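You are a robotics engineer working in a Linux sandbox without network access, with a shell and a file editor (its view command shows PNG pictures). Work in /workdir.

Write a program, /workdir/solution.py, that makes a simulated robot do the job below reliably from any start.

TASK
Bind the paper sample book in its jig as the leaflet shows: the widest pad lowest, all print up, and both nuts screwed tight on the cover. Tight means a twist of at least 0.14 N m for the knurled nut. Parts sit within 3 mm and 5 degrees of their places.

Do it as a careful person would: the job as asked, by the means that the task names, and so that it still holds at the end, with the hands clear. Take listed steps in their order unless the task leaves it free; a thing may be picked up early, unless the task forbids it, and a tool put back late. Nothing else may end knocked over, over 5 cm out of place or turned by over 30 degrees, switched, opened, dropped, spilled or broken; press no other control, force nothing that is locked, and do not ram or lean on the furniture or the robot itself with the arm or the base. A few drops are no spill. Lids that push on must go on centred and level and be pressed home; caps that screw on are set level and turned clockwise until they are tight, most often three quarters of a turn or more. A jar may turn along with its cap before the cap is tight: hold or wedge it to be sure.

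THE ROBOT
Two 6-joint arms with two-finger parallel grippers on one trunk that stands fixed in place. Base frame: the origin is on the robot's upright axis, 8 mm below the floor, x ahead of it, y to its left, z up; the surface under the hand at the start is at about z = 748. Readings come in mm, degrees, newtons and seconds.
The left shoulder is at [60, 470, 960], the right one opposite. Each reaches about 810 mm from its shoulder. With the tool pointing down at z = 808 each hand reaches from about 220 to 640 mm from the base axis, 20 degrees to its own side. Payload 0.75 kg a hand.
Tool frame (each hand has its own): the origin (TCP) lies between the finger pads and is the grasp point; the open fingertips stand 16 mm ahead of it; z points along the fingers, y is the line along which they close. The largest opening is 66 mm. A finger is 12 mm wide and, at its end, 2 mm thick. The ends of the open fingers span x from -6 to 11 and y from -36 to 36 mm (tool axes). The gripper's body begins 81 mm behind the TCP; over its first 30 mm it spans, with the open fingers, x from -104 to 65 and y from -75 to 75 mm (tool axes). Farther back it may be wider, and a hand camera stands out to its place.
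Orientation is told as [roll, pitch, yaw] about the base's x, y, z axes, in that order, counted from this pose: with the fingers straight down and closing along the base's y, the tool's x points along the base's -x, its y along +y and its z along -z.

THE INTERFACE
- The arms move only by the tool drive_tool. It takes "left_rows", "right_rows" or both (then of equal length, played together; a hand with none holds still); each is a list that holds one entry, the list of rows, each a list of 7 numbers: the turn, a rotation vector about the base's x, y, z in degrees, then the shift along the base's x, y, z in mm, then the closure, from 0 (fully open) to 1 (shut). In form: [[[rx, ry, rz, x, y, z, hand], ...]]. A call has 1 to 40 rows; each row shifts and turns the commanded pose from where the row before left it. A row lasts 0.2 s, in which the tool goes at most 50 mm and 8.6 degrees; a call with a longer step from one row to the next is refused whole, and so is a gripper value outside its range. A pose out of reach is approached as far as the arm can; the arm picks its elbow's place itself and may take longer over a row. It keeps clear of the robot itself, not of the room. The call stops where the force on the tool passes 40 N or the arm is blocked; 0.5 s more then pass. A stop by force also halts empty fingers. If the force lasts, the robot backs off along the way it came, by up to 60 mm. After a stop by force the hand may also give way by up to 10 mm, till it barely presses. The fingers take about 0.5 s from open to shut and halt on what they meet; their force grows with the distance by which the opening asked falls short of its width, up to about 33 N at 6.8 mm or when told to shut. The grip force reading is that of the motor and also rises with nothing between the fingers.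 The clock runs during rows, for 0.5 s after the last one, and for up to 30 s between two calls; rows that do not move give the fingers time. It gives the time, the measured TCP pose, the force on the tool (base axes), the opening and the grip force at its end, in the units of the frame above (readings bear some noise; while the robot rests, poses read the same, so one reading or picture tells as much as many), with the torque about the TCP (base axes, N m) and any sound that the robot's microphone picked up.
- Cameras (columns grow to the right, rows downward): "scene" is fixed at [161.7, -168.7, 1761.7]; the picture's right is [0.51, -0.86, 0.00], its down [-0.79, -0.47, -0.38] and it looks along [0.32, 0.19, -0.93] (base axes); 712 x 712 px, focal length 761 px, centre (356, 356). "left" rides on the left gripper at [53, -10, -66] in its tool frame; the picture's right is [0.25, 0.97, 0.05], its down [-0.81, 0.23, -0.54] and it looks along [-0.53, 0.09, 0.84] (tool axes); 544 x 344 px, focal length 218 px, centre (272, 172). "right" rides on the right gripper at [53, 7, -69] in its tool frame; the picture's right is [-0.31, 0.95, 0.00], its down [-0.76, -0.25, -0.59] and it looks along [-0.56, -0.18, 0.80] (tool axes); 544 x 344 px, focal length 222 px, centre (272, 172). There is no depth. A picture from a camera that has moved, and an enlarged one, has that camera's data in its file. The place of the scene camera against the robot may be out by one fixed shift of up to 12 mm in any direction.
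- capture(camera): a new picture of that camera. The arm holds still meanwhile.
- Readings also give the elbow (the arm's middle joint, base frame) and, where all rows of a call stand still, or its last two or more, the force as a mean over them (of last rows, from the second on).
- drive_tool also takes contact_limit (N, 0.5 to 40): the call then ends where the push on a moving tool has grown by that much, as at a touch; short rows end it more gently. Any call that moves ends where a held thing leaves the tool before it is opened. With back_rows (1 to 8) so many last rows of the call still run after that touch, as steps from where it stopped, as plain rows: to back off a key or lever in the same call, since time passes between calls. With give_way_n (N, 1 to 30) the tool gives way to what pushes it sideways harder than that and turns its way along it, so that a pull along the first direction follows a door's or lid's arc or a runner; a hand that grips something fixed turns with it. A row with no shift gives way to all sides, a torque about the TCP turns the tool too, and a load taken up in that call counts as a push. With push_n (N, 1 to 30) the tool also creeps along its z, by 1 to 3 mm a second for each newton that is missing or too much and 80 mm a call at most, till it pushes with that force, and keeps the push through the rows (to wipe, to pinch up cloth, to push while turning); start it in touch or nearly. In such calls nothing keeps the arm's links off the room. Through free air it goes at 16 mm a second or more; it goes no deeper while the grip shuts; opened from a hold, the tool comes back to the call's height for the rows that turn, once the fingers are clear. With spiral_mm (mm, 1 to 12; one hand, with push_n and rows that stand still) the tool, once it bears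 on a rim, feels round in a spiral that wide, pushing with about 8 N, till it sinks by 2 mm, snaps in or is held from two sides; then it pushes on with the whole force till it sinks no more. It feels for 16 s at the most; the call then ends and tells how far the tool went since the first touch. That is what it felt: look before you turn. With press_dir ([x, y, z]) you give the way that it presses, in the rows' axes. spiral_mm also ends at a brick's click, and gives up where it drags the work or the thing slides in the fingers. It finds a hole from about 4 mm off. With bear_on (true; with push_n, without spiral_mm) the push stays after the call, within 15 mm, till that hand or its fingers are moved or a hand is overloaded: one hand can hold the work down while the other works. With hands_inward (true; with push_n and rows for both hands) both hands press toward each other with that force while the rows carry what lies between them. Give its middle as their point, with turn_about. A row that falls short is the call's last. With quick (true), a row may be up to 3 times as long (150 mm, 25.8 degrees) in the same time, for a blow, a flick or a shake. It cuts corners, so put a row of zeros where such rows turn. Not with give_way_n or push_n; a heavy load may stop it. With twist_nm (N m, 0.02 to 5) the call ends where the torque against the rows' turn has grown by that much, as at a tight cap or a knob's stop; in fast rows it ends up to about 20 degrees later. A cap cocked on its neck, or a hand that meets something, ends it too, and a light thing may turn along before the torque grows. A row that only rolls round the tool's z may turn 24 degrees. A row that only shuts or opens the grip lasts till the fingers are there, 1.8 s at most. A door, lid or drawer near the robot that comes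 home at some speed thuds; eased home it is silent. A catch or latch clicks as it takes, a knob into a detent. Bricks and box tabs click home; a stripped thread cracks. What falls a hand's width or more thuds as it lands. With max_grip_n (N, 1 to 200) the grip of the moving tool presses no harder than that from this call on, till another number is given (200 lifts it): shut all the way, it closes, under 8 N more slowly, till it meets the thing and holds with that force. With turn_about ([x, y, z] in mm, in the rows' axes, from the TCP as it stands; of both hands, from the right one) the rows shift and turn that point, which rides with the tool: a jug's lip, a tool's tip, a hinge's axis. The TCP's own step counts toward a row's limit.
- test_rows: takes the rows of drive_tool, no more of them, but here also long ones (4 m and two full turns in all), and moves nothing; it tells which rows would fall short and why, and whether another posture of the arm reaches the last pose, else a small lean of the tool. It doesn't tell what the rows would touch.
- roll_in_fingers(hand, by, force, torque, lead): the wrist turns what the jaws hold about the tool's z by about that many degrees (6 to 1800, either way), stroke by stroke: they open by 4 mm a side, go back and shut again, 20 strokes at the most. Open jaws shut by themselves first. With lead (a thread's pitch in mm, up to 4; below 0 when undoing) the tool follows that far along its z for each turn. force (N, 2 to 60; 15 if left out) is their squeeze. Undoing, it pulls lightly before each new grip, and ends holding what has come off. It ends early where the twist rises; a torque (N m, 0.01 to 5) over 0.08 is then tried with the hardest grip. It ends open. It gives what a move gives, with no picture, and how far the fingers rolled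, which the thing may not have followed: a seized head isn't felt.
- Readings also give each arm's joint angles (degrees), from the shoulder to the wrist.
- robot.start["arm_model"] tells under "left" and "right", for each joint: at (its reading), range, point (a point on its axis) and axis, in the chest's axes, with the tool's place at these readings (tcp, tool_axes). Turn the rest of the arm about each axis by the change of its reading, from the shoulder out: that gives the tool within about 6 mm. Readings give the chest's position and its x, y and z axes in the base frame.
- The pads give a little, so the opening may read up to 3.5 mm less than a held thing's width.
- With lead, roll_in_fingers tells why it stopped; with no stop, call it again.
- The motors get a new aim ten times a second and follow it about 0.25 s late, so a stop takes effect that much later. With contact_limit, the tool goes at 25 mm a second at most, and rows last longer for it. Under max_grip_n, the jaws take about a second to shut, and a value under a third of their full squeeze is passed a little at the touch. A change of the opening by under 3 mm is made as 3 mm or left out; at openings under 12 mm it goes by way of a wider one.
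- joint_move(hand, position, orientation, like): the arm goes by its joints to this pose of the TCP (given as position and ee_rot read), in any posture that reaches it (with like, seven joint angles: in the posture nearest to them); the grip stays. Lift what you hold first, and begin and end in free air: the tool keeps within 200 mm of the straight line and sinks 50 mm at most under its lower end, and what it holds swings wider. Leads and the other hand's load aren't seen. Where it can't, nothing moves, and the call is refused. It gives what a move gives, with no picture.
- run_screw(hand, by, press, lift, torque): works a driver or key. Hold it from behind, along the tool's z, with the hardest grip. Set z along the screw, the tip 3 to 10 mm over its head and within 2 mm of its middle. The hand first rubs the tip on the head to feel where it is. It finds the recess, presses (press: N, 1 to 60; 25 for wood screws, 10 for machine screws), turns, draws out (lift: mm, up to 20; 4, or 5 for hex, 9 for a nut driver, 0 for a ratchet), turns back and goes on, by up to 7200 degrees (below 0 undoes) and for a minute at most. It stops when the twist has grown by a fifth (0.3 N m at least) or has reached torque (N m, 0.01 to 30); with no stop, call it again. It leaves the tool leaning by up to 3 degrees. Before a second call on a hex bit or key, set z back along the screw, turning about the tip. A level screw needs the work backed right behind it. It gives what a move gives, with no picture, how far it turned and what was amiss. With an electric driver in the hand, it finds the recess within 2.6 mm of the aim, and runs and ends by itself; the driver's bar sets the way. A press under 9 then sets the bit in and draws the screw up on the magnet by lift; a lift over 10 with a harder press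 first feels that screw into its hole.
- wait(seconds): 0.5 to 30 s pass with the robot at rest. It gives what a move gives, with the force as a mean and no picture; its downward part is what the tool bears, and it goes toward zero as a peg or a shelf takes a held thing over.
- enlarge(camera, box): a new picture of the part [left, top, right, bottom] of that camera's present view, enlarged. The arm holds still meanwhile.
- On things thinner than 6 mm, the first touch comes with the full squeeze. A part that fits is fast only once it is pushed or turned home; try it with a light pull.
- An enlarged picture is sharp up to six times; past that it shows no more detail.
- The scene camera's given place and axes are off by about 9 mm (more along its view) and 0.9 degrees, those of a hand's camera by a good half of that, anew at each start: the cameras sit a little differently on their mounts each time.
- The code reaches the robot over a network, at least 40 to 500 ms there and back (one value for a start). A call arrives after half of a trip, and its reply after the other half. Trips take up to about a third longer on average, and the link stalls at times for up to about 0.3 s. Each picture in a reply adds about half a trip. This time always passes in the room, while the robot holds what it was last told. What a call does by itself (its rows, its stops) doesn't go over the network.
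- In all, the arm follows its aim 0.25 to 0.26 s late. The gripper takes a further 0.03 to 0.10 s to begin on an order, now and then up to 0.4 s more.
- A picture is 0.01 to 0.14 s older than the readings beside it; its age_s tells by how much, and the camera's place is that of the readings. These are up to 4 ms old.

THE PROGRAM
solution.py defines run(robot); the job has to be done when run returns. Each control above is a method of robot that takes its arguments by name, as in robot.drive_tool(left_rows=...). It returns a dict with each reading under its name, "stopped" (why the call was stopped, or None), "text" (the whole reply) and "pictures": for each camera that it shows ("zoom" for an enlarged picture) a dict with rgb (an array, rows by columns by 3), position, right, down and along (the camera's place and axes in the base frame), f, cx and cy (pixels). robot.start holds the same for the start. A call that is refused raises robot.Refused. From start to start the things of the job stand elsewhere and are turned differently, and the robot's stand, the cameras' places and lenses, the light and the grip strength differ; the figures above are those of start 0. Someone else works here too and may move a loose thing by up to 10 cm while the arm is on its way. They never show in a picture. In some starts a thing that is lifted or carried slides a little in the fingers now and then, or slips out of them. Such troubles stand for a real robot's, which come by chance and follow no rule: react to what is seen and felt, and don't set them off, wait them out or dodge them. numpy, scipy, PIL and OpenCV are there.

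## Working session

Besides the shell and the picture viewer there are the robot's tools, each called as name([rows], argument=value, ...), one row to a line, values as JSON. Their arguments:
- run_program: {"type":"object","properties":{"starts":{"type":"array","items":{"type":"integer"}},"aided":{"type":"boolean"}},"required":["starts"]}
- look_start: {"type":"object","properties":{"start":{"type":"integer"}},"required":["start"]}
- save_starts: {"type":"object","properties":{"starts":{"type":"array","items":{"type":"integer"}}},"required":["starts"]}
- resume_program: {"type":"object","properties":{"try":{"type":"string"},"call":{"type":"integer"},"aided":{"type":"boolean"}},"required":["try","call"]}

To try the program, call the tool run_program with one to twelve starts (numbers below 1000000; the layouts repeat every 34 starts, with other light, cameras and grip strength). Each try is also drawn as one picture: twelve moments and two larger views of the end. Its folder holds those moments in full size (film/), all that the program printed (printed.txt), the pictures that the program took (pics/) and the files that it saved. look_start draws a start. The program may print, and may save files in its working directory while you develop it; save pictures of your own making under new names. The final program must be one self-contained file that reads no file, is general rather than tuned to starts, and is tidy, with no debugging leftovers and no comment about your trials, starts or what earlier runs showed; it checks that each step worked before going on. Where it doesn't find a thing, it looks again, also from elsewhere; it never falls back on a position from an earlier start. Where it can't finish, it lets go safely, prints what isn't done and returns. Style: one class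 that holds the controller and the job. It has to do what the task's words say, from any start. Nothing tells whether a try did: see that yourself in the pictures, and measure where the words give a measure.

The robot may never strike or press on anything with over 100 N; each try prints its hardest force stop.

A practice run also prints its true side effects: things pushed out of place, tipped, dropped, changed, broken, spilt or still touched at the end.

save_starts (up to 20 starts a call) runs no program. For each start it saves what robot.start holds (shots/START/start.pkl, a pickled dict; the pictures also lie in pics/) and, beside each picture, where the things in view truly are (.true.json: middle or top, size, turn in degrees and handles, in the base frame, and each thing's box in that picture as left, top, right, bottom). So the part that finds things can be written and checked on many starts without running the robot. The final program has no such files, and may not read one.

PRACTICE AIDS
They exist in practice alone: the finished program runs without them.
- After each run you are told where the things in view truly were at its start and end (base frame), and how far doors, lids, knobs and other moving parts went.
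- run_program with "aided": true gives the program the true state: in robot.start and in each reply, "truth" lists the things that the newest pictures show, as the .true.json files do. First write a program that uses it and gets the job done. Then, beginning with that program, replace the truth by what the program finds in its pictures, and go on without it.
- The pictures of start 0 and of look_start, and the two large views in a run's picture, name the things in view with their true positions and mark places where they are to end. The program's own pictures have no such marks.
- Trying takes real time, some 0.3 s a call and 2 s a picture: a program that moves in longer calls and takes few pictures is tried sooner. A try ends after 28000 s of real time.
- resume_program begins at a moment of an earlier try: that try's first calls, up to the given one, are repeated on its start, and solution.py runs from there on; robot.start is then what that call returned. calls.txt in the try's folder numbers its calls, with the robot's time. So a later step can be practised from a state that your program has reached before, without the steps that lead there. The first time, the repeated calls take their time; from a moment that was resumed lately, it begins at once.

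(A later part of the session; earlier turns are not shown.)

```bash
cd /workdir && cat src/a_head.py src/b_arm.py src/c_see.py
```

```text
"""Binds the paper sample book: four pads and the cover go over the posts, two nuts hold them.

The arms' readings are off by degrees, so each arm is first calibrated against the jig with its own
camera. Things are found by colour and measured by fitting their edges. Poses are 4 x 4 matrices;
lengths are in mm and angles in degrees.
"""
from functools import partial
from itertools import product
from operator import itemgetter
from types import SimpleNamespace as Record

import cv2
import numpy as np
from numpy.linalg import inv, norm
from scipy import ndimage
from scipy.spatial import ConvexHull
from scipy.spatial.transform import Rotation

X, Y, Z = np.eye(3)
COST = itemgetter(0)  # Ranks choices that begin with their cost.

# The arm.
UPPER_ARM, ELBOW_OFFSET, FOREARM, HAND = 300.0, 60.0, 300.0, 199.7
JOINT_LOW = np.array([-103, -83, 18, -153, 12, -174])
JOINT_HIGH = np.array([103, 69.5, 168, 153, 125, 174])
JOINT_MARGIN = np.array([3, 1.5, 12, 3, 3, 3])
STEADY_ELBOW, SEAT_ELBOW = 40.0, 47.0  # With a straight elbow the tool's height wavers.
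PARKED = np.array([-10.0, -25, 105, 0, 95, 0])
FULL_OPENING = 66.0
FRICTION = 2.5  # The upward force that a freely sinking hand reads.
FINGERTIP = np.array([3.4, 0, 16])
# By how much a joint's reading passes its command when it has turned backward, and forward;
# the arm's weight adds as much as these loads at the tool would (N).
TRAIL = np.array([[0.11, 0.34, 0.66, 0.1, 0.15, 0.13], [-0.14, -0.33, 0.05, -0.1, -0.16, -0.13]])
WEIGHT = np.array([[0, 20, 0, 0.5, 0.6, 0], [0, 5, 0, 0.5, 0.6, 0]])
RELIEF = np.array([[1, 1.6, 1, 1, 1, 1], [1, 0.95, 1, 1, 1, 1]])  # Pressing down also eases the shoulder's friction.
START_TRAIL = np.array([0, 0.88, 0.32, 0, 0, 0])
TRAIL_DOUBT = np.array([0.14, 0.4, 0.5, 0.18, 0.3, 0.24])
STIFFNESS = np.array([750, 4600, 4000, 180, 650, 180])  # N mm for each degree.
# How far the commanded pose may be off after a stop, and how far it may creep from move to move.
COMMAND_DOUBT, COMMAND_CREEP = np.array([2, 2, 4, 0.4, 0.4, 0.3]), np.array([0.6, 0.6, 0.6, 0.02, 0.02, 0.05])
# The front upper edge of the robot's beam (x, z), and balls in the tool's frame that have to keep off it.
BEAM, BALLS, BALL_RADII = np.array([154, 834]), np.array([[-87, 0, -130], [0, 0, -71]]), np.array([60, 100])
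# How far the joints' readings, the arm's base and the camera's mount may be off.
CALIBRATION_DOUBT = np.array([[1, 1, 1, 2, 2, 2], [1, 1, 1, 0.1, 0.1, 0.1], [0.8, 0.8, 1, 0.3, 0.3, 0.2]])

# The things at full size; their common scale is measured. A thing's frame lies in the middle of its
# lower face, x along it and y toward the edge with the holes. The jig's lies in its upper face.
PLATE = (230.0, 100.0, 8.0)
BOARD = (160.0, 56.0, 4.0)
POST_X, POST_Y, POST_TOP, POST_RADIUS, CHAMFER, COVER_TOP = 55.0, 17.0, 56.0, 2.5, 1.0, 48.0
POSTS = {"left": -POST_X, "right": POST_X}
HOLE_INSET, HOLE_RADIUS, NUT_BORE, NUT_HUB, NUT_HEAD = 11.0, 3.25, 2.8, 6.5, 10.0
TEXT_INSET, TITLE_Y = 3.3, 4.0  # A pad's text runs along its front edge, the cover's title near its middle.
NUT_LEAN = 42  # The tilt of a nut that rests on the rims of its head and its hub.
SIZES = {"blue": (160.0, 56.0, 10.0), "green": (160.0, 50.0, 10.0), "yellow": (160.0, 44.0, 10.0),
         "pink": (160.0, 38.0, 10.0), "dark": (160.0, 32.0, 4.0), "brass": (22.0, 22.0, 14.0)}
NAMES = {"blue": "blue pad", "green": "green pad", "yellow": "yellow pad", "pink": "pink pad",
         "dark": "front cover", "brass": "nut"}
LEAFLET_LEAN = 30.0
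# How far the table reaches before the jig, and how near the wall may be behind it.
TABLE_FRONT, WALL = 195.0, 338.0

# The work.
PITCH, YAW_STEP = 0.8, 5  # The thread's pitch, and the steps in which a nut's turn is planned.
NUT_SLACK = 2.0  # Short of a slide by more than this, a touch tells a held nut's height better than a picture does.
NUT_SEATED = 1.5  # A nut that is seen less high than this over its seat counts as down.
TOUCH = 4.0  # N; enough to tell that a thing has landed.
PRESS = 5.5  # N; it keeps the book down in the jig while a nut is turned.
# N m; the nuts need 0.14. A firm twist is counted from what the wrist reads while a nut runs freely.
SEATING_TWIST, FIRM_TWIST, FIRM_READINGS = 0.11, 0.15, 5
CARRY_HEIGHT = 45.0
DRAW = 45.0  # How far a thing is drawn in at a time.
REGRASP_COST = 2.0
MEETING = np.array([400.0, 0, 210])  # Where, over the table, the hands pass a part to each other.
RELEASE_LEAN = 40.0  # How far a hand may lean when it lays a nut down.

# Redness, yellowness and lightness against the table's (logarithms), and how much each may differ.
TINTS = {"table": ((0, 0, -0.1), (0.07, 0.09, 0.22)),
         "blue": ((-0.08, -0.11, 0.32), (0.11, 0.18, 0.16)),
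         "green": ((-0.18, 0.36, 0.23), (0.11, 0.15, 0.30)),
         "yellow": ((0.19, 0.95, 0.36), (0.10, 0.28, 0.25)),
         "pink": ((0.45, 0.24, 0.39), (0.16, 0.15, 0.30)),
         "dark": ((0.13, 0.20, -0.62), (0.10, 0.12, 0.30)),
         "brass": ((0.33, 1.25, -0.35), (0.15, 0.42, 0.6)),
         "wood": ((0.37, 0.72, 0.02), (0.14, 0.25, 0.30)),
         "white": ((0.15, 0.25, 0.68), (0.12, 0.15, 0.28))}

# The map of the table: its first cell, its cells' size and their number.
MAP_ORIGIN, MAP_CELL, MAP_SHAPE = np.array([130.0, -620.0]), 2.0, (360, 620)
UNSEEN = 9.0  # The tint of a cell that no picture has shown.
# A place on the map that scores less than this for a thing is not worth a closer look.
FAINT = {kind: 0.35 if kind == "brass" else 0.12 for kind in SIZES}
SURVEY_OFFSETS = (0.0, 40.0)  # By how much the viewpoints are shifted when the table is searched again.


def pose(shift=(0, 0, 0), turn=(0, 0, 0)):
    """The pose with this origin and this rotation vector."""
    matrix = np.eye(4)
    matrix[:3, :3] = cv2.Rodrigues(np.radians(np.asarray(turn, float)))[0]
    matrix[:3, 3] = shift
    return matrix


def turned(axis, angle):
    return pose(turn=axis * angle)


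def from_vector(vector):
    """The pose for a shift followed by a rotation vector."""
    return pose(vector[:3], vector[3:])


def to_vector(matrix):
    return np.r_[matrix[:3, 3], Rotation.from_matrix(matrix[:3, :3]).as_rotvec(degrees=True)]


def apply(matrix, points):
    return np.asarray(points) @ matrix[:3, :3].T + matrix[:3, 3]


def unit(vectors):
    return vectors / np.maximum(norm(vectors, axis=-1, keepdims=True), 1e-9)


def grid(*axes):
    """All combinations of these coordinates."""
    return np.array(list(product(*axes)), float)


def edge(start, end, inward, count, side=(0, 0, 0)):
    """Samples of an edge, each four points: on it, along it, inside it, and at its side's foot."""
    points = np.linspace(start, end, count)
    along = 0.1 * unit(points[-1] - points[0])
    return np.stack([points, points + along, points + inward, points + side], 1)


# In the tool's frame: corners and faces around one shut finger, and points on the gripper's body and the wrist.
FINGER = np.vstack([grid((-2.5, 9.5), (-1, 3.5), (17,)), grid((-17, 18.5), (3, 21), (-25,)),
                    grid((-28, 29), (6, 34), (-58,)), grid((-28, 29), (6, 34), (-80,))])
FINGER_FACES = ConvexHull(FINGER).equations
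BODY = np.vstack([grid(np.linspace(-28, 28, 5), np.linspace(-68, 68, 9), (-58,)),
                  grid((-30, 0, 30), np.linspace(-75, 75, 11), (-81, -130)),
                  grid((40, 52, 65), np.linspace(-40, 40, 7), (-66, -100)),
                  grid(np.linspace(-104, -40, 6), np.linspace(-32, 32, 6), (-97,)),
                  *(grid((x,), np.linspace(-32, 32, 5), (z,)) for x, z in ((-115, -108), (-124, -123), (-124, -145))),
                  grid((-45, 45), (-45, 45), (-170, -230))])
# In the jig's frame: points on the upper edges of the finished stack.
BOOK_STEPS = np.array([(x, y, z) for x in range(-80, 81, 5)
                       for y, z in ((-28, 14), (-16, 34), (-4, 48), (12, 48), (28, 48))])


class BookBinder:
    """Controls both arms and does the job. The scale and the table's height are rough until the jig is measured."""

    def __init__(self, robot):
        self.robot = robot
        self.arms = [self.new_arm("left", -1), self.new_arm("right", 1)]
        self.scale = 0.96
        self.table = 742.0
        self.jig = self.leaflet = None
        self.sightings, self.missed, self.nuts = [], [], []
        self.cast = np.zeros(3)
        self.stack = BOARD[2]
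        self.map = np.full(MAP_SHAPE + (3,), UNSEEN, np.float32)
        self.cells = MAP_ORIGIN + MAP_CELL * np.moveaxis(np.indices(MAP_SHAPE), 0, -1)

    def new_arm(self, name, side):
        """All that is known of an arm: its readings, its command, its calibration and what it holds."""
        start = self.robot.start
        picture = start["pictures"][name]
        arm = Record(name=name, side=side, shoulder=np.array([60.0, -470 * side, 960]),
                     offsets=np.zeros(6), base=np.eye(4), mount_error=np.eye(4), finger_fit=np.eye(4),
                     mount=inv(self.read_pose(start, name)) @ self.picture_pose(picture),
                     closure=0.0, parked=False, held=None, table_tint=None)
        self.read(arm, start)
        arm.command, arm.doubt = arm.joints - START_TRAIL, np.diag(COMMAND_DOUBT ** 2)
        arm.wide = self.new_view(arm, picture)
        return arm

    # ---- The arms' geometry ----

    @staticmethod
    def read_pose(reply, name):
        tool = pose(reply[name + "_position"])
        tool[:3, :3] = Rotation.from_euler("xyz", reply[name + "_ee_rot"], degrees=True).as_matrix()
        return tool @ turned(Y, 180)

    def read(self, arm, reply):
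        """Notes the joint angles, the opening, the upward force and the torque about the tool's axis."""
        tool = self.read_pose(reply, arm.name)
        arm.joints, arm.opening = self.inverse(arm, tool), reply[arm.name + "_opening"]
        arm.force, arm.torque = reply[arm.name + "_force"][2], -tool[:3, 2] @ reply[arm.name + "_torque"]

    @staticmethod
    def forward(arm, joints):
        """The tool's pose as the robot reckons it from these joint angles."""
        waist, shoulder, elbow, forearm, wrist, roll = joints
        return (pose(arm.shoulder, Z * arm.side * waist) @ turned(Y, shoulder)
                @ pose((ELBOW_OFFSET, 0, UPPER_ARM), Y * (elbow - 90))
                @ pose(X * FOREARM, X * arm.side * forearm) @ turned(Y, wrist)
                @ turned(X, arm.side * roll) @ pose(X * HAND, Y * 90))

    @staticmethod
    def inverse(arm, tool):
        """Undoes forward; for a pose out of reach the elbow comes out straight."""
        wrist = tool[:3, 3] - HAND * tool[:3, 2] - arm.shoulder
        span, upper = norm(wrist), np.hypot(UPPER_ARM, ELBOW_OFFSET)
        crook = np.arctan2(ELBOW_OFFSET, UPPER_ARM)
        bend, lift = np.arccos(np.clip([(span ** 2 - upper ** 2 - FOREARM ** 2) / (2 * upper * FOREARM),
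                                        (span ** 2 + upper ** 2 - FOREARM ** 2) / (2 * upper * span)], -1, 1))
        waist, shoulder, elbow = np.degrees([np.arctan2(wrist[1], wrist[0]),
                                             np.arccos(wrist[2] / span) - lift - crook, bend + crook])
        rest = turned(Y, 90 - shoulder - elbow) @ turned(Z, -waist) @ tool
        return np.r_[arm.side * waist, shoulder, elbow,
                     np.degrees([arm.side * np.arctan2(rest[1, 2], -rest[2, 2]), np.arccos(rest[0, 2]),
                                 arm.side * np.arctan2(rest[0, 1], -rest[0, 0])])]

    def tool(self, arm, joints=None):
        """The tool's true pose at these readings, or now."""
        return arm.base @ self.forward(arm, (arm.joints if joints is None else joints) + arm.offsets)

    def solve(self, arm, tool):
        """The readings at which the tool truly has this pose."""
        return self.inverse(arm, inv(arm.base) @ tool) - arm.offsets

    def give(self, arm, joints):
        """By how much the joints' commands must lie ahead for the tool to press straight down with 1 N."""
        levers = [(self.tool(arm, joints + turn) - self.tool(arm, joints))[2, 3] for turn in np.eye(6)]
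        return -np.degrees(levers) / STIFFNESS

    def trail(self, arm, joints, press=0.0):
        """By how much the readings pass the commands, for joints that turn backward and forward."""
        return TRAIL + (WEIGHT - press * RELIEF) * self.give(arm, joints)

    def strain(self, arm, tool):
        """A cost that grows toward the joints' limits and the robot's body and is infinite past them."""
        joints = self.solve(arm, tool)
        room = (np.minimum(joints - JOINT_LOW, JOINT_HIGH - joints) - JOINT_MARGIN) / [5, 5, 10, 20, 8, 5]
        if room.min() > 0 and tool[0, 3] < 400:
            balls = apply(self.forward(arm, joints), BALLS)[:, ::2]
            room = np.r_[room, (norm(np.maximum(balls - BEAM, 0), axis=1) - BALL_RADII) / 8]
        return np.exp(-room).sum() if room.min() > 0 else np.inf

    # ---- Keeping clear ----

    def clearance(self, points):
        """How far the points keep above the book and the loose things, and from the leaflet and the wall."""
        level = np.where(np.abs(points[:, 1]) > 520, 125.0, 22.0)
        if self.jig is not None:
            local = apply(inv(self.jig), points) / self.scale
            on_book = (np.abs(local[:, :2]) < (84, 32)).all(1)
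            at_post = np.hypot(np.abs(local[:, 0]) - POST_X, local[:, 1] - POST_Y) < 14
            level[on_book] = (PLATE[2] + np.minimum(max(self.stack, 12), 70 + 1.6 * local[on_book, 1])) * self.scale
            level[at_post] = (PLATE[2] + POST_TOP + 6) * self.scale
        return (points[:, 2] - self.table - level).min(), self.back_gap(points).min()

    def back_gap(self, points):
        """How far the points keep from the leaflet and the wall; a cautious bound till the leaflet is found."""
        if self.leaflet is None:
            return 545 + 0.55 * (points[:, 2] - self.table) - points[:, 0]
        across, back, up = apply(inv(self.leaflet.pose), points).T
        lean = np.radians(LEAFLET_LEAN)
        gap = np.max([np.abs(across) - self.leaflet.width / 2, up - self.leaflet.height,
                      up * np.sin(lean) - back * np.cos(lean)], 0)
        return np.minimum(gap, WALL - apply(inv(self.jig), points)[:, 1])

    def finger_gap(self, tool, opening):
        """How far the fingers keep from the book's steps, its posts and their nuts."""
        steps = BOOK_STEPS.clip(max=(np.inf, np.inf, self.stack))
        reach = 8 if self.stack == COVER_TOP else 2
        posts = grid((-POST_X, POST_X), (POST_Y,), (POST_TOP - 2,))[:, None] + reach * grid(*[(-1, 1)] * 3)
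        points = apply(inv(tool) @ self.jig, np.vstack([steps, *posts]) * self.scale)
        points[:, 1] = np.abs(points[:, 1]) - opening / 2
        return (points @ FINGER_FACES[:, :3].T + FINGER_FACES[:, 3]).max(1).min()

    def route(self, arm, start, goal, height):
        """Joint angles from start to goal that keep the hand and its load over height and off the leaflet."""
        tips = grid((-1, 10), (-36, 36), (16,))
< truncated lines 280-336 >
...ut, *(path - trail)], **options)
        if free:
            self.anchor(arm, arm.joints - expected)
        return free

    def anchor(self, arm, surprise):
        """The commanded pose cannot be read; a Kalman filter infers it from where a free arm comes to rest."""
        start = self.forward(arm, arm.command)

        def change(error):
            return self.inverse(arm, pose(error[:3]) @ start @ pose(turn=error[3:])) - self.inverse(arm, start)

        slope = np.transpose([change(0.01 * step) / 0.01 for step in np.eye(6)])
        doubt = arm.doubt + np.diag(COMMAND_CREEP ** 2)
        gain = doubt @ slope.T @ inv(slope @ doubt @ slope.T + np.diag(TRAIL_DOUBT ** 2))
        arm.command, arm.doubt = arm.command + change(gain @ surprise), doubt - gain @ slope @ doubt

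    def line(self, arm, goal, speed=100.0, **options):
        """Moves the tool straight to a pose."""
        start = self.tool(arm)
        change = to_vector(inv(start) @ goal)
        count = int(max(norm(change[:3]) / 20, norm(change[3:]) / 6)) + 1
        path = [self.solve(arm, start @ from_vector(change * (k + 1) / count)) for k in range(count)]
        path = np.unwrap([arm.joints] + path, period=360, axis=0)[1:]
        return self.follow(arm, np.clip(path, JOINT_LOW, JOINT_HIGH), speed=speed, **options)

    def nudge(self, arm, goal, shift):
        """Shifts the tool a little, and most of the way back to the vertical through a pose."""
        level = pose(Z * (self.tool(arm) - goal)[2, 3]) @ goal
        here, ahead = self.solve(arm, level), self.solve(arm, pose(shift) @ level)
        command = arm.command + ahead - here + 0.65 * (here - arm.joints)
        if ahead[1] > here[1]:
            command[1] = max(command[1], min(ahead[1], arm.joints[1] + 0.3) - 0.75)
        return self.drive(arm, [command])

    def lower(self, arm, goal, step=3.0, press=5.0):
        """Goes on down to a pose in steps that undo the drift; gives the height that is left.

        It ends early where the tool presses with about that force, falls far behind its command or strays.
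        A soft arm that presses down also pushes outward, so a stalled tool is braced against that.
        """
        height, behind, brace, braced = (self.tool(arm) - goal)[2, 3], 0.0, 0.0, 0.0
        while height > 0.5 and behind < 3 * press and (behind < 2 or arm.force < FRICTION + press):
            down = min(step / 2 if brace else step, height + 1)
            sway = (self.tool(arm, arm.joints + self.give(arm, arm.joints)) - self.tool(arm))[:2, 3]
            free = self.nudge(arm, goal, np.r_[(brace - braced) * sway, -down])
            height, before = (self.tool(arm) - goal)[2, 3], height
            if not free or norm((self.tool(arm) - goal)[:2, 3]) > 9:
                break
            behind = max(0.0, behind + 0.8 * down + height - before)
            stalled = before - height < down / 2 and arm.force > FRICTION + 1
            brace, braced = stalled * (arm.force - FRICTION + 1), brace
        return height

    def travel(self, arm, goal, height=90.0):
        """Moves the tool through free air to a pose, once the other arm is out of the way."""
        for other in self.arms:
            if other is not arm:
                self.park(other)
        arm.parked = False
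        return self.cross(arm, self.solve(arm, goal), height)

    def cross(self, arm, joints, height):
        """Moves the arm to these joint angles, over that height."""
        return self.follow(arm, self.route(arm, arm.joints, joints, height))

    def park(self, arm):
        if not arm.parked:
            arm.parked = self.cross(arm, PARKED, 160.0) or self.cross(arm, PARKED, 160.0)

    def relax(self, arm):
        """Takes back the part of the command that only presses."""
        most, least = self.trail(arm, arm.joints)
        self.drive(arm, [arm.joints - 0.75 * np.clip(arm.joints - arm.command, least, most) - (least + most) / 8])

    def spread(self, arm, opening):
        arm.closure = float(np.clip(1 - opening / FULL_OPENING, 0, 1))
        self.drive(arm, [])

    # ---- Pictures ----

    @staticmethod
    def picture_pose(picture):
        axes = np.transpose([picture["right"], picture["down"], picture["along"]])
        return pose(picture["position"], Rotation.from_matrix(axes).as_rotvec(degrees=True))

    def new_view(self, arm, picture):
        view = Record(arm=arm, rgb=np.asarray(picture["rgb"], np.float32), focal=picture["f"],
                      centre=np.array([picture["cx"], picture["cy"]]) - 0.5,
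                      joints=self.inverse(arm, self.picture_pose(picture) @ inv(arm.mount)))
        return self.unmasked(view)

    @staticmethod
    def unmasked(view):
        """Marks all of a view but its border as fit for measuring."""
        view.free = np.zeros(view.rgb.shape[:2], np.uint8)
        view.free[3:-3, 3:-3] = 1
        return view

    def camera(self, view):
        """The true pose of the camera that took this view."""
        return self.tool(view.arm, view.joints) @ view.arm.mount @ view.arm.mount_error

    def look(self, arm, points=None, margin=12):
        """Takes a picture, enlarged on the points if any are given, and masks the fingers in it."""
        mount = arm.mount @ arm.mount_error
        if points is None:
            picture = self.robot.capture(camera=arm.name)["pictures"][arm.name]
        else:
            spots = self.pixels(arm.wide, apply(inv(self.tool(arm) @ mount), points))
            size = np.array(arm.wide.free.shape[::-1])
            low = np.clip(spots.min(0) - margin, 0, size - 50)
            high = np.clip(spots.max(0) + margin, low + 50, size)
            box = [int(value) for value in (*low, *high)]
            picture = self.robot.enlarge(camera=arm.name, box=box)["pictures"]["zoom"]
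        view = self.new_view(arm, picture)
        arm.joints = view.joints
        for side in (-1, 1):
            self.blank(view, view.free, apply(inv(mount), (FINGER + Y * arm.opening / 2) * [1, side, 1]))
        return view

    def blank(self, view, mask, corners):
        """Clears the mask where the convex body with these corners (camera's frame) shows."""
        steps = np.linspace(0, 1, 12)[:, None, None, None]
        points = (corners[None] * steps + corners[:, None] * (1 - steps)).reshape(-1, 3)
        spots = self.pixels(view, points[points[:, 2] > 4])
        if len(spots) > 2:
            cv2.fillConvexPoly(mask, cv2.convexHull(np.clip(spots, -2e4, 2e4).astype(np.int32)), 0)

    def viewpoints(self, arm, points, distance):
        """Costs and poses of the tool from which its camera sees the points past the open fingers."""
        target = points.mean(0)
        aims = [turned(Y, angle) @ pose(-arm.mount[:3, 3] * [1, share, 1])
                for angle in (18, 26, 34) for share in (0.3, -0.8)]
        lenses = inv(aims @ arm.mount @ arm.mount_error)
        found = []
        for lean, heading, yaw in product((0, 15, 30), range(0, 360, 45), range(0, 360, 30)):
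            if heading and not lean:
                continue
            sight = pose(target, apply(turned(Z, heading), Y * lean)) @ pose(Z * distance, Z * yaw) @ turned(Y, 180)
            spots = self.pixels(arm.wide, np.array([apply(lens, points) for lens in lenses @ inv(sight)]))
            hidden = 1 - np.minimum(self.sample(arm.window, spots) / 15, 1).mean(1)
            tool = sight @ aims[hidden.argmin()]
            cost = self.strain(arm, tool) + 6 * hidden.min()
            if cost < 1.3 and min(self.clearance(apply(tool, BODY))) > 35:
                found.append((cost + (lean / 30) ** 2, tool))
        return found

    def visit(self, arm, points, distance, unlike=()):
        """Brings the camera over the points, by a short way and from another side than these views, if it can."""
        target = points.mean(0)
        sides = [unit(self.camera(view)[:3, 3] - target) for view in unlike]

        def cost(choice):
            side = unit((choice[1] @ arm.mount)[:3, 3] - target)
            return (choice[0] + norm(self.solve(arm, choice[1]) - arm.joints) / 100
                    + sum(8 * max(0, 0.45 - norm(side - other)) for other in sides))

        choices = self.viewpoints(arm, points, distance)
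        return bool(choices) and self.travel(arm, min(choices, key=cost)[1])

    # ---- The map of the table ----

    @staticmethod
    def tint(rgb):
        """Redness, yellowness and lightness."""
        return np.log(rgb + 6) @ np.array([[1, 0.5, 1 / 3], [-1, 0.5, 1 / 3], [0, -1, 1 / 3]], np.float32)

    def likeness(self, tints, kind):
        """How much these tints look like a thing's, from 0 to 1."""
        middle, spread = TINTS[kind]
        unlike = (tints - middle - self.cast * (kind != "table")) / spread
        return (1 / (1 + (np.square(unlike).sum(-1) / 2.5) ** 3)).astype(np.float32)

    def chart(self, view, slant=1.25):
        """Lays a picture flat on the map, leaving out what the leaflet and the book hide."""
        camera = self.camera(view)
        free = view.free.copy()
        if self.leaflet:
            half, height = self.leaflet.width / 2 + 4, self.leaflet.height
            profile = ((-2, 0), (height * np.tan(np.radians(LEAFLET_LEAN)) - 10, height), (0.75 * height, 0))
            corners = [(x, y, z) for x in (-half, half) for y, z in profile]
            self.blank(view, free, apply(inv(camera) @ self.leaflet.pose, corners))
        if self.stack == COVER_TOP:
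            corners = grid((-82, 82), (-30, 30), (0, POST_TOP + 12)) * self.scale
            self.blank(view, free, apply(inv(camera) @ self.jig, corners))
        ground = np.dstack([self.cells, np.full(MAP_SHAPE, self.table + 9)])
        spots = self.pixels(view, apply(inv(camera), ground))
        rays = ground - camera[:3, 3]
        seen = ((self.sample(free, spots, cv2.INTER_NEAREST) > 0) & (rays @ camera[:3, 2] > 20)
                & (norm(rays[..., :2], axis=2) < -slant * rays[..., 2]))
        tints = self.tint(self.sample(cv2.GaussianBlur(view.rgb, (0, 0), 0.6), spots))
        bare = tints[seen & (np.abs(self.cells - (450, 0)) < (170, 450)).all(2)]
        table = view.arm.table_tint
        if table is None:
            table = view.arm.table_tint = np.median(bare[bare[:, 1] <= np.percentile(bare[:, 1], 60)], 0)
        bare = bare[(np.abs(bare - table) < (0.07, 0.07, 0.6)).all(1)]
        if len(bare) > 500:
            table = np.median(bare, 0)
        tints -= table
        for _ in range(2):
            weight = (seen * self.likeness(tints, "table"))[..., None]
            shade = cv2.blur(cv2.blur(np.dstack([tints * weight, weight]), (75, 75)), (75, 75))
            tints -= shade[..., :3] / (shade[..., 3:] + 0.05)
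        self.map[seen] = tints[seen]
        return seen

    def spot(self, kind, near=None, reach=0.0, count=1):
        """The scores and poses of the places on the map that look most like a thing."""
        likeness = self.likeness(self.map, kind)
        if kind == "brass":
            glare = self.likeness(self.map, "white")
            likeness = (np.maximum(likeness, glare) + 1 - self.likeness(self.map, "table")) / 2
        half = np.array(SIZES.get(kind, PLATE)[:2]) * self.scale / 2
        span = int((norm(half) + 10) / MAP_CELL)
        around = MAP_CELL * np.moveaxis(np.mgrid[-span:span + 1, -span:span + 1], 0, -1)
        yaws = {"wood": range(-108, -71, 3), "brass": (0,)}.get(kind, range(0, 180, 5))
        scores = []
        for yaw in yaws:
            local = np.abs(around @ turned(Z, yaw)[:2, :2])
            outside = norm(local, axis=2) - half[0] if kind == "brass" else (local - half).max(2)
            inside, rim = outside < -1, (outside > 3) & (outside < 10)
            if kind == "wood":
                inside, rim = inside & (outside > -20), rim | (local < (65, 20)).all(2)
            scores.append(cv2.filter2D(likeness, -1, inside / inside.sum() - rim / rim.sum()))
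        score, best = np.max(scores, 0), np.argmax(scores, 0)
        score[np.abs(self.cells[..., 1]) > 520] = -1
        if self.leaflet:
            depth = (self.cells - self.jig[:2, 3]) @ self.jig[:2, 1]
            score[(depth < half[1] - 4 - TABLE_FRONT) | (depth > WALL - 35)] = -1
        if near is not None:
            score[norm(self.cells - near[:2], axis=2) > reach] = -1
        found = []
        for _ in range(count):
            cell = np.unravel_index(score.argmax(), MAP_SHAPE)
            found.append((score[cell], pose((*self.cells[cell], self.table), Z * yaws[best[cell]])))
            score[norm(self.cells - self.cells[cell], axis=2) < half[0] + 8] = -1
        return found

    def survey(self, offset=0.0):
        """Maps the table with both hands' cameras, and looks for the leaflet if that is not known yet."""
        views = []
        for arm in sorted(self.arms, key=lambda arm: arm.parked):
            for x, y, pitch, closure in ((430, 130, 0, 1), (250, 130, 12, 1), (250, 330, 12, 1),
                                         (500, 370, 0, 1), (570, 380, 0, 0)):
                arm.closure = closure
                self.travel(arm, pose((x - offset, -arm.side * (y + offset), self.table + 280), Y * (180 + pitch)))
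                views.append(self.look(arm))
        views.sort(key=lambda view: self.camera(view)[0, 3])
        if self.leaflet is None:
            self.find_leaflet(views)
        self.map[:] = UNSEEN
        for slant, view in product((1.4, 0.8), views):
            self.chart(view, slant)

    def find_leaflet(self, views):
        """The leaflet stands where a long, straight, white border begins behind the jig."""
        behind = (np.abs(self.cells - self.jig[:2, 3] - (190, 0)) < (100, 370)).all(2)
        white, tints = np.zeros(MAP_SHAPE, bool), []
        for view in views:
            paper = self.chart(view) & behind & (self.likeness(self.map, "white") > 0.4)
            white |= ndimage.binary_opening(paper, np.ones((2, 4)))
            tints.append(self.map[paper])
        columns = np.flatnonzero(white.any(0))
        border = self.cells[white.argmax(0)[columns], columns]
        best = np.zeros(len(border), bool)
        for yaw in np.radians(np.arange(-15, 15, 0.5)):
            depth = border @ (np.cos(yaw), np.sin(yaw))
            level = np.abs(np.subtract.outer(depth, depth)) < 4
            best = max([best, *level], key=np.count_nonzero)
        border = max(np.split(border[best], np.flatnonzero(np.diff(border[best, 1]) > 170) + 1), key=len)
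        if len(border) * MAP_CELL < 200:
            return
        line = np.polyfit(border[:, 1], border[:, 0], 1)
        ends = np.array([(np.polyval(line, y), y, self.table) for y in border[[2, -3], 1]])
        width = max(norm(ends[1] - ends[0]) + 4, 395)
        self.leaflet = Record(pose=pose(ends.mean(0), Z * (-90 - np.degrees(np.arctan(line[0])))),
                              width=width, height=0.65 * width)
        self.cast = (np.median(np.vstack(tints), 0) - TINTS["white"][0]) * (1, 1, 0)
```

```bash
cd /workdir && sed -n 120,185p src/b_arm.py; sed -n '/def pixels/,/^$/p' src/*.py; cat src/d_fit.py
```

```text
        return (points @ FINGER_FACES[:, :3].T + FINGER_FACES[:, 3]).max(1).min()

    def route(self, arm, start, goal, height):
        """Joint angles from start to goal that keep the hand and its load over height and off the leaflet."""
        tips = grid((-1, 10), (-36, 36), (16,))
        if arm.held:
            tips = np.vstack([tips, apply(arm.held.pose, self.outline(arm.held.kind))])
        count = int(np.abs((goal - start) / [4, 4, 5, 6, 6, 7]).max()) + 3
        tools = [self.tool(arm, joints) for joints in np.linspace(start, goal, count)]
        needs = np.zeros((count, 3))
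        for need, tool in zip(needs, tools):
            body, ends = apply(tool, BODY), apply(tool, tips)
            need[2] = max(0, self.table + height - ends[:, 2].min(), 15 - self.clearance(body)[0],
                          12 - self.clearance(ends)[0])
            while need[0] < 250 and self.back_gap(np.vstack([body, ends]) + need * [-1, 0, 1]).min() < 15:
                need[0] += 5
        apart = np.abs(np.subtract.outer(np.arange(count), np.arange(count)))
        needs = (needs[None] - 12 * np.maximum(apart - 1, 0)[..., None]).max(1) * [-1, 0, 1]
        path = [self.solve(arm, pose(need) @ tool) for need, tool in zip(needs, tools)]
        path = np.unwrap([start] + path, period=360, axis=0)[1:]
        return list(np.clip(path, JOINT_LOW + JOINT_MARGIN - 3, JOINT_HIGH)) + [goal]

    # ---- Moving ----

    def drive(self, arm, commands, speed=220.0, **options):
        """Sends the arm through these joint commands; tells whether nothing stopped it."""
        rows, joints, ahead = [], arm.command, [np.maximum(command, JOINT_LOW - 2) for command in commands][::-1]
        while ahead:
            start, end = self.forward(arm, joints), self.forward(arm, ahead[-1])
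            turn, shift = to_vector(end @ inv(start))[3:], end[:3, 3] - start[:3, 3]
            count = np.ceil(max(norm(shift) / (0.2 * speed), norm(turn) / 8.4))
            if count > 1:
                ahead.append(joints + (ahead[-1] - joints) / count)
            else:
                joints = ahead.pop()
                rows.append((np.r_[turn, shift, arm.closure].tolist(), joints))
        rows += [([0.0] * 6 + [arm.closure], joints)] * 2
        for first in range(0, len(rows), 40):
            batch, steps = zip(*rows[first:first + 40])
            reply = self.robot.drive_tool(**{arm.name + "_rows": [list(batch)]}, **options)
            self.read(arm, reply)
            arm.command = steps[-1]
            if reply["stopped"] or "out of reach" in reply["text"]:
                print(f"A move of the {arm.name} arm fell short: {reply['stopped'] or 'out of reach'}.")
                arm.command, arm.doubt = arm.joints - self.trail(arm, arm.joints)[1], np.diag(COMMAND_DOUBT ** 2)
                return False
        return True

    def follow(self, arm, path, press=0.0, **options):
        """Leads the readings along a path, commanding each joint ahead by as much as it trails or gives."""
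        path, expected = np.array(path), arm.joints
        most, least = np.swapaxes([self.trail(arm, joints, press) for joints in path], 0, 1)
        forward = 0.5 + 0.5 * np.clip(np.diff([arm.joints, *path], axis=0) / 0.15, -1, 1)
        if press:
            forward[:, 1] = np.minimum(2 * forward[:, 1], 1)
        trail = most + forward * (least - most)
        if press:
            return self.drive(arm, path - trail, **options)
        for low, high in zip(path - trail + least, path - trail + most):
            expected = np.clip(expected, low, high)
        taut = arm.joints - 0.7 * trail[0] - 0.15 * (most + least)[0]
        free = self.drive(arm, [taut, *(path - trail)], **options)
        if free:
            self.anchor(arm, arm.joints - expected)
        return free

    def pixels(view, points):
        """Where points of the camera's frame lie in its picture."""
        return points[..., :2] / np.maximum(points[..., 2:], 1) * view.focal + view.centre

    # ---- Fitting edges ----

    @staticmethod
    def pixels(view, points):
        """Where points of the camera's frame lie in its picture."""
        return points[..., :2] / np.maximum(points[..., 2:], 1) * view.focal + view.centre

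    @staticmethod
    def sample(image, pixels, method=cv2.INTER_LINEAR):
        pixels = np.clip(pixels, -9999, 9999).astype(np.float32)
        values = cv2.remap(image, pixels.reshape(len(pixels), -1, 2), None, method)
        return values.reshape(pixels.shape[:-1] + image.shape[2:])

    def match_edges(self, view, place, samples, reach, colour=None):
        """Seeks each sample's edge within reach; gives its point, pixel, normal and success."""
        seen = apply(place, samples)
        spots = self.pixels(view, seen)
        free = self.sample(view.free, spots, cv2.INTER_NEAREST).all(1)
        if free.sum() < 4:
            return np.zeros((0, 8))
        on, ahead, inside, foot = spots[free].transpose(1, 0, 2)
        along = unit(ahead - on)
        normal = along[:, ::-1] * [1, -1]
        normal *= np.sign(((on - inside) * normal).sum(1))[:, None]
        side = np.maximum(((foot - on) * normal).sum(1), 0)[:, None]
        span = max(reach * view.focal / np.median(seen[free, 0, 2]), 2.0)
        step = max(span / 24, 0.5)
        count = int(span / step)
        offsets = np.arange(-count - 4, count + 5) * step

        def profile(start):
            line = start[:, None] + normal[:, None] * offsets[:, None]
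            return sum(self.sample(view.rgb, line + k * along[:, None], cv2.INTER_CUBIC)
                       for k in (-1, 0, 1)) / 3

        def rise(values):
            return (values[:, 5:-3] + values[:, 6:-2] - values[:, 2:-6] - values[:, 3:-5]) / 2

        if colour is None:
            own = sum(self.sample(view.rgb, inside + k * along) for k in (-2, 0, 2))[:, None] / 3
            colour = np.median(own, 0)
            if reach <= 4:
                colour = colour * np.clip(own.sum(2, keepdims=True) / max(colour.sum(), 1), 0.6, 1.8)
        unlike = norm(profile(on) - colour, axis=2)
        lower = (side > 0) * norm(rise(profile(on + side * normal)), axis=2)
        score = (np.sqrt(np.maximum(rise(unlike), 0)) + 0.8 * np.sqrt(lower)) ** 2
        score /= 1 + (unlike[:, :-8] / (15 + 0.2 * norm(colour, axis=-1))) ** 4
        offsets = offsets[4:-4]
        best = 1 + np.argmax((score * np.exp(-0.35 * (offsets / span) ** 2))[:, 1:-1], 1)
        before, peak, after = (score[np.arange(len(on)), best + k] for k in (-1, 0, 1))
        between = np.clip((after - before) / np.maximum(4 * peak - 2 * before - 2 * after, 1e-6), -1, 1)
        found = on + normal * (offsets[best] + step * between)[:, None]
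        good = peak > np.where(side[:, 0] > 0, 14, 7)
        good &= self.sample(view.free, found + 2 * normal, cv2.INTER_NEAREST) > 0
        return np.c_[samples[free, 0], found, normal, good]

    def fit(self, model, guess, doubt, views, reaches, start=None, colour=None):
        """Fits a model's edges to (view, camera pose) pairs; doubt is the guess's uncertainty."""
        place = guess if start is None else start
        prior = np.diag(1 / np.square(doubt, dtype=float))
        for reach in reaches:
            matches = []
            for view, camera in views:
                local = inv(camera) @ place
                matches.append(np.vstack([self.match_edges(view, local, samples, reach, colour)
                                          for samples in model(inv(local)[:3, 3]) if len(samples)]))
            for _ in range(4):
                information, gradient, hits = np.zeros((6, 6)), np.zeros(6), []
                for (view, camera), match in zip(views, matches):
                    local = inv(camera) @ place
                    points, found, normal, good = np.split(match, [3, 5, 7], 1)
                    seen = apply(local, points)
                    density = view.focal / np.maximum(seen[:, 2], 1)
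                    miss = ((found - self.pixels(view, seen)) * normal).sum(1)
                    slope = np.c_[normal, -(normal * seen[:, :2]).sum(1) / seen[:, 2]]
                    slope = density[:, None] * slope @ local[:3, :3]
                    slope = np.c_[slope, np.radians(np.cross(points, slope))]
                    noise = np.maximum(0.4, 0.15 * reach * density)
                    weight = good[:, 0] / (noise ** 2 + miss ** 2)
                    information += slope.T @ (weight[:, None] * slope)
                    gradient += slope.T @ (weight * miss)
                    hits.append(good[:, 0] * (np.abs(miss) < 2.5 * noise))
                gradient -= prior @ to_vector(inv(guess) @ place)
                place = place @ from_vector(np.linalg.solve(information + prior, gradient))
        hits = np.concatenate(hits)
        return Record(pose=place, information=information, hits=hits.sum(),
                      share=hits.sum() / max(len(hits), 1))
```

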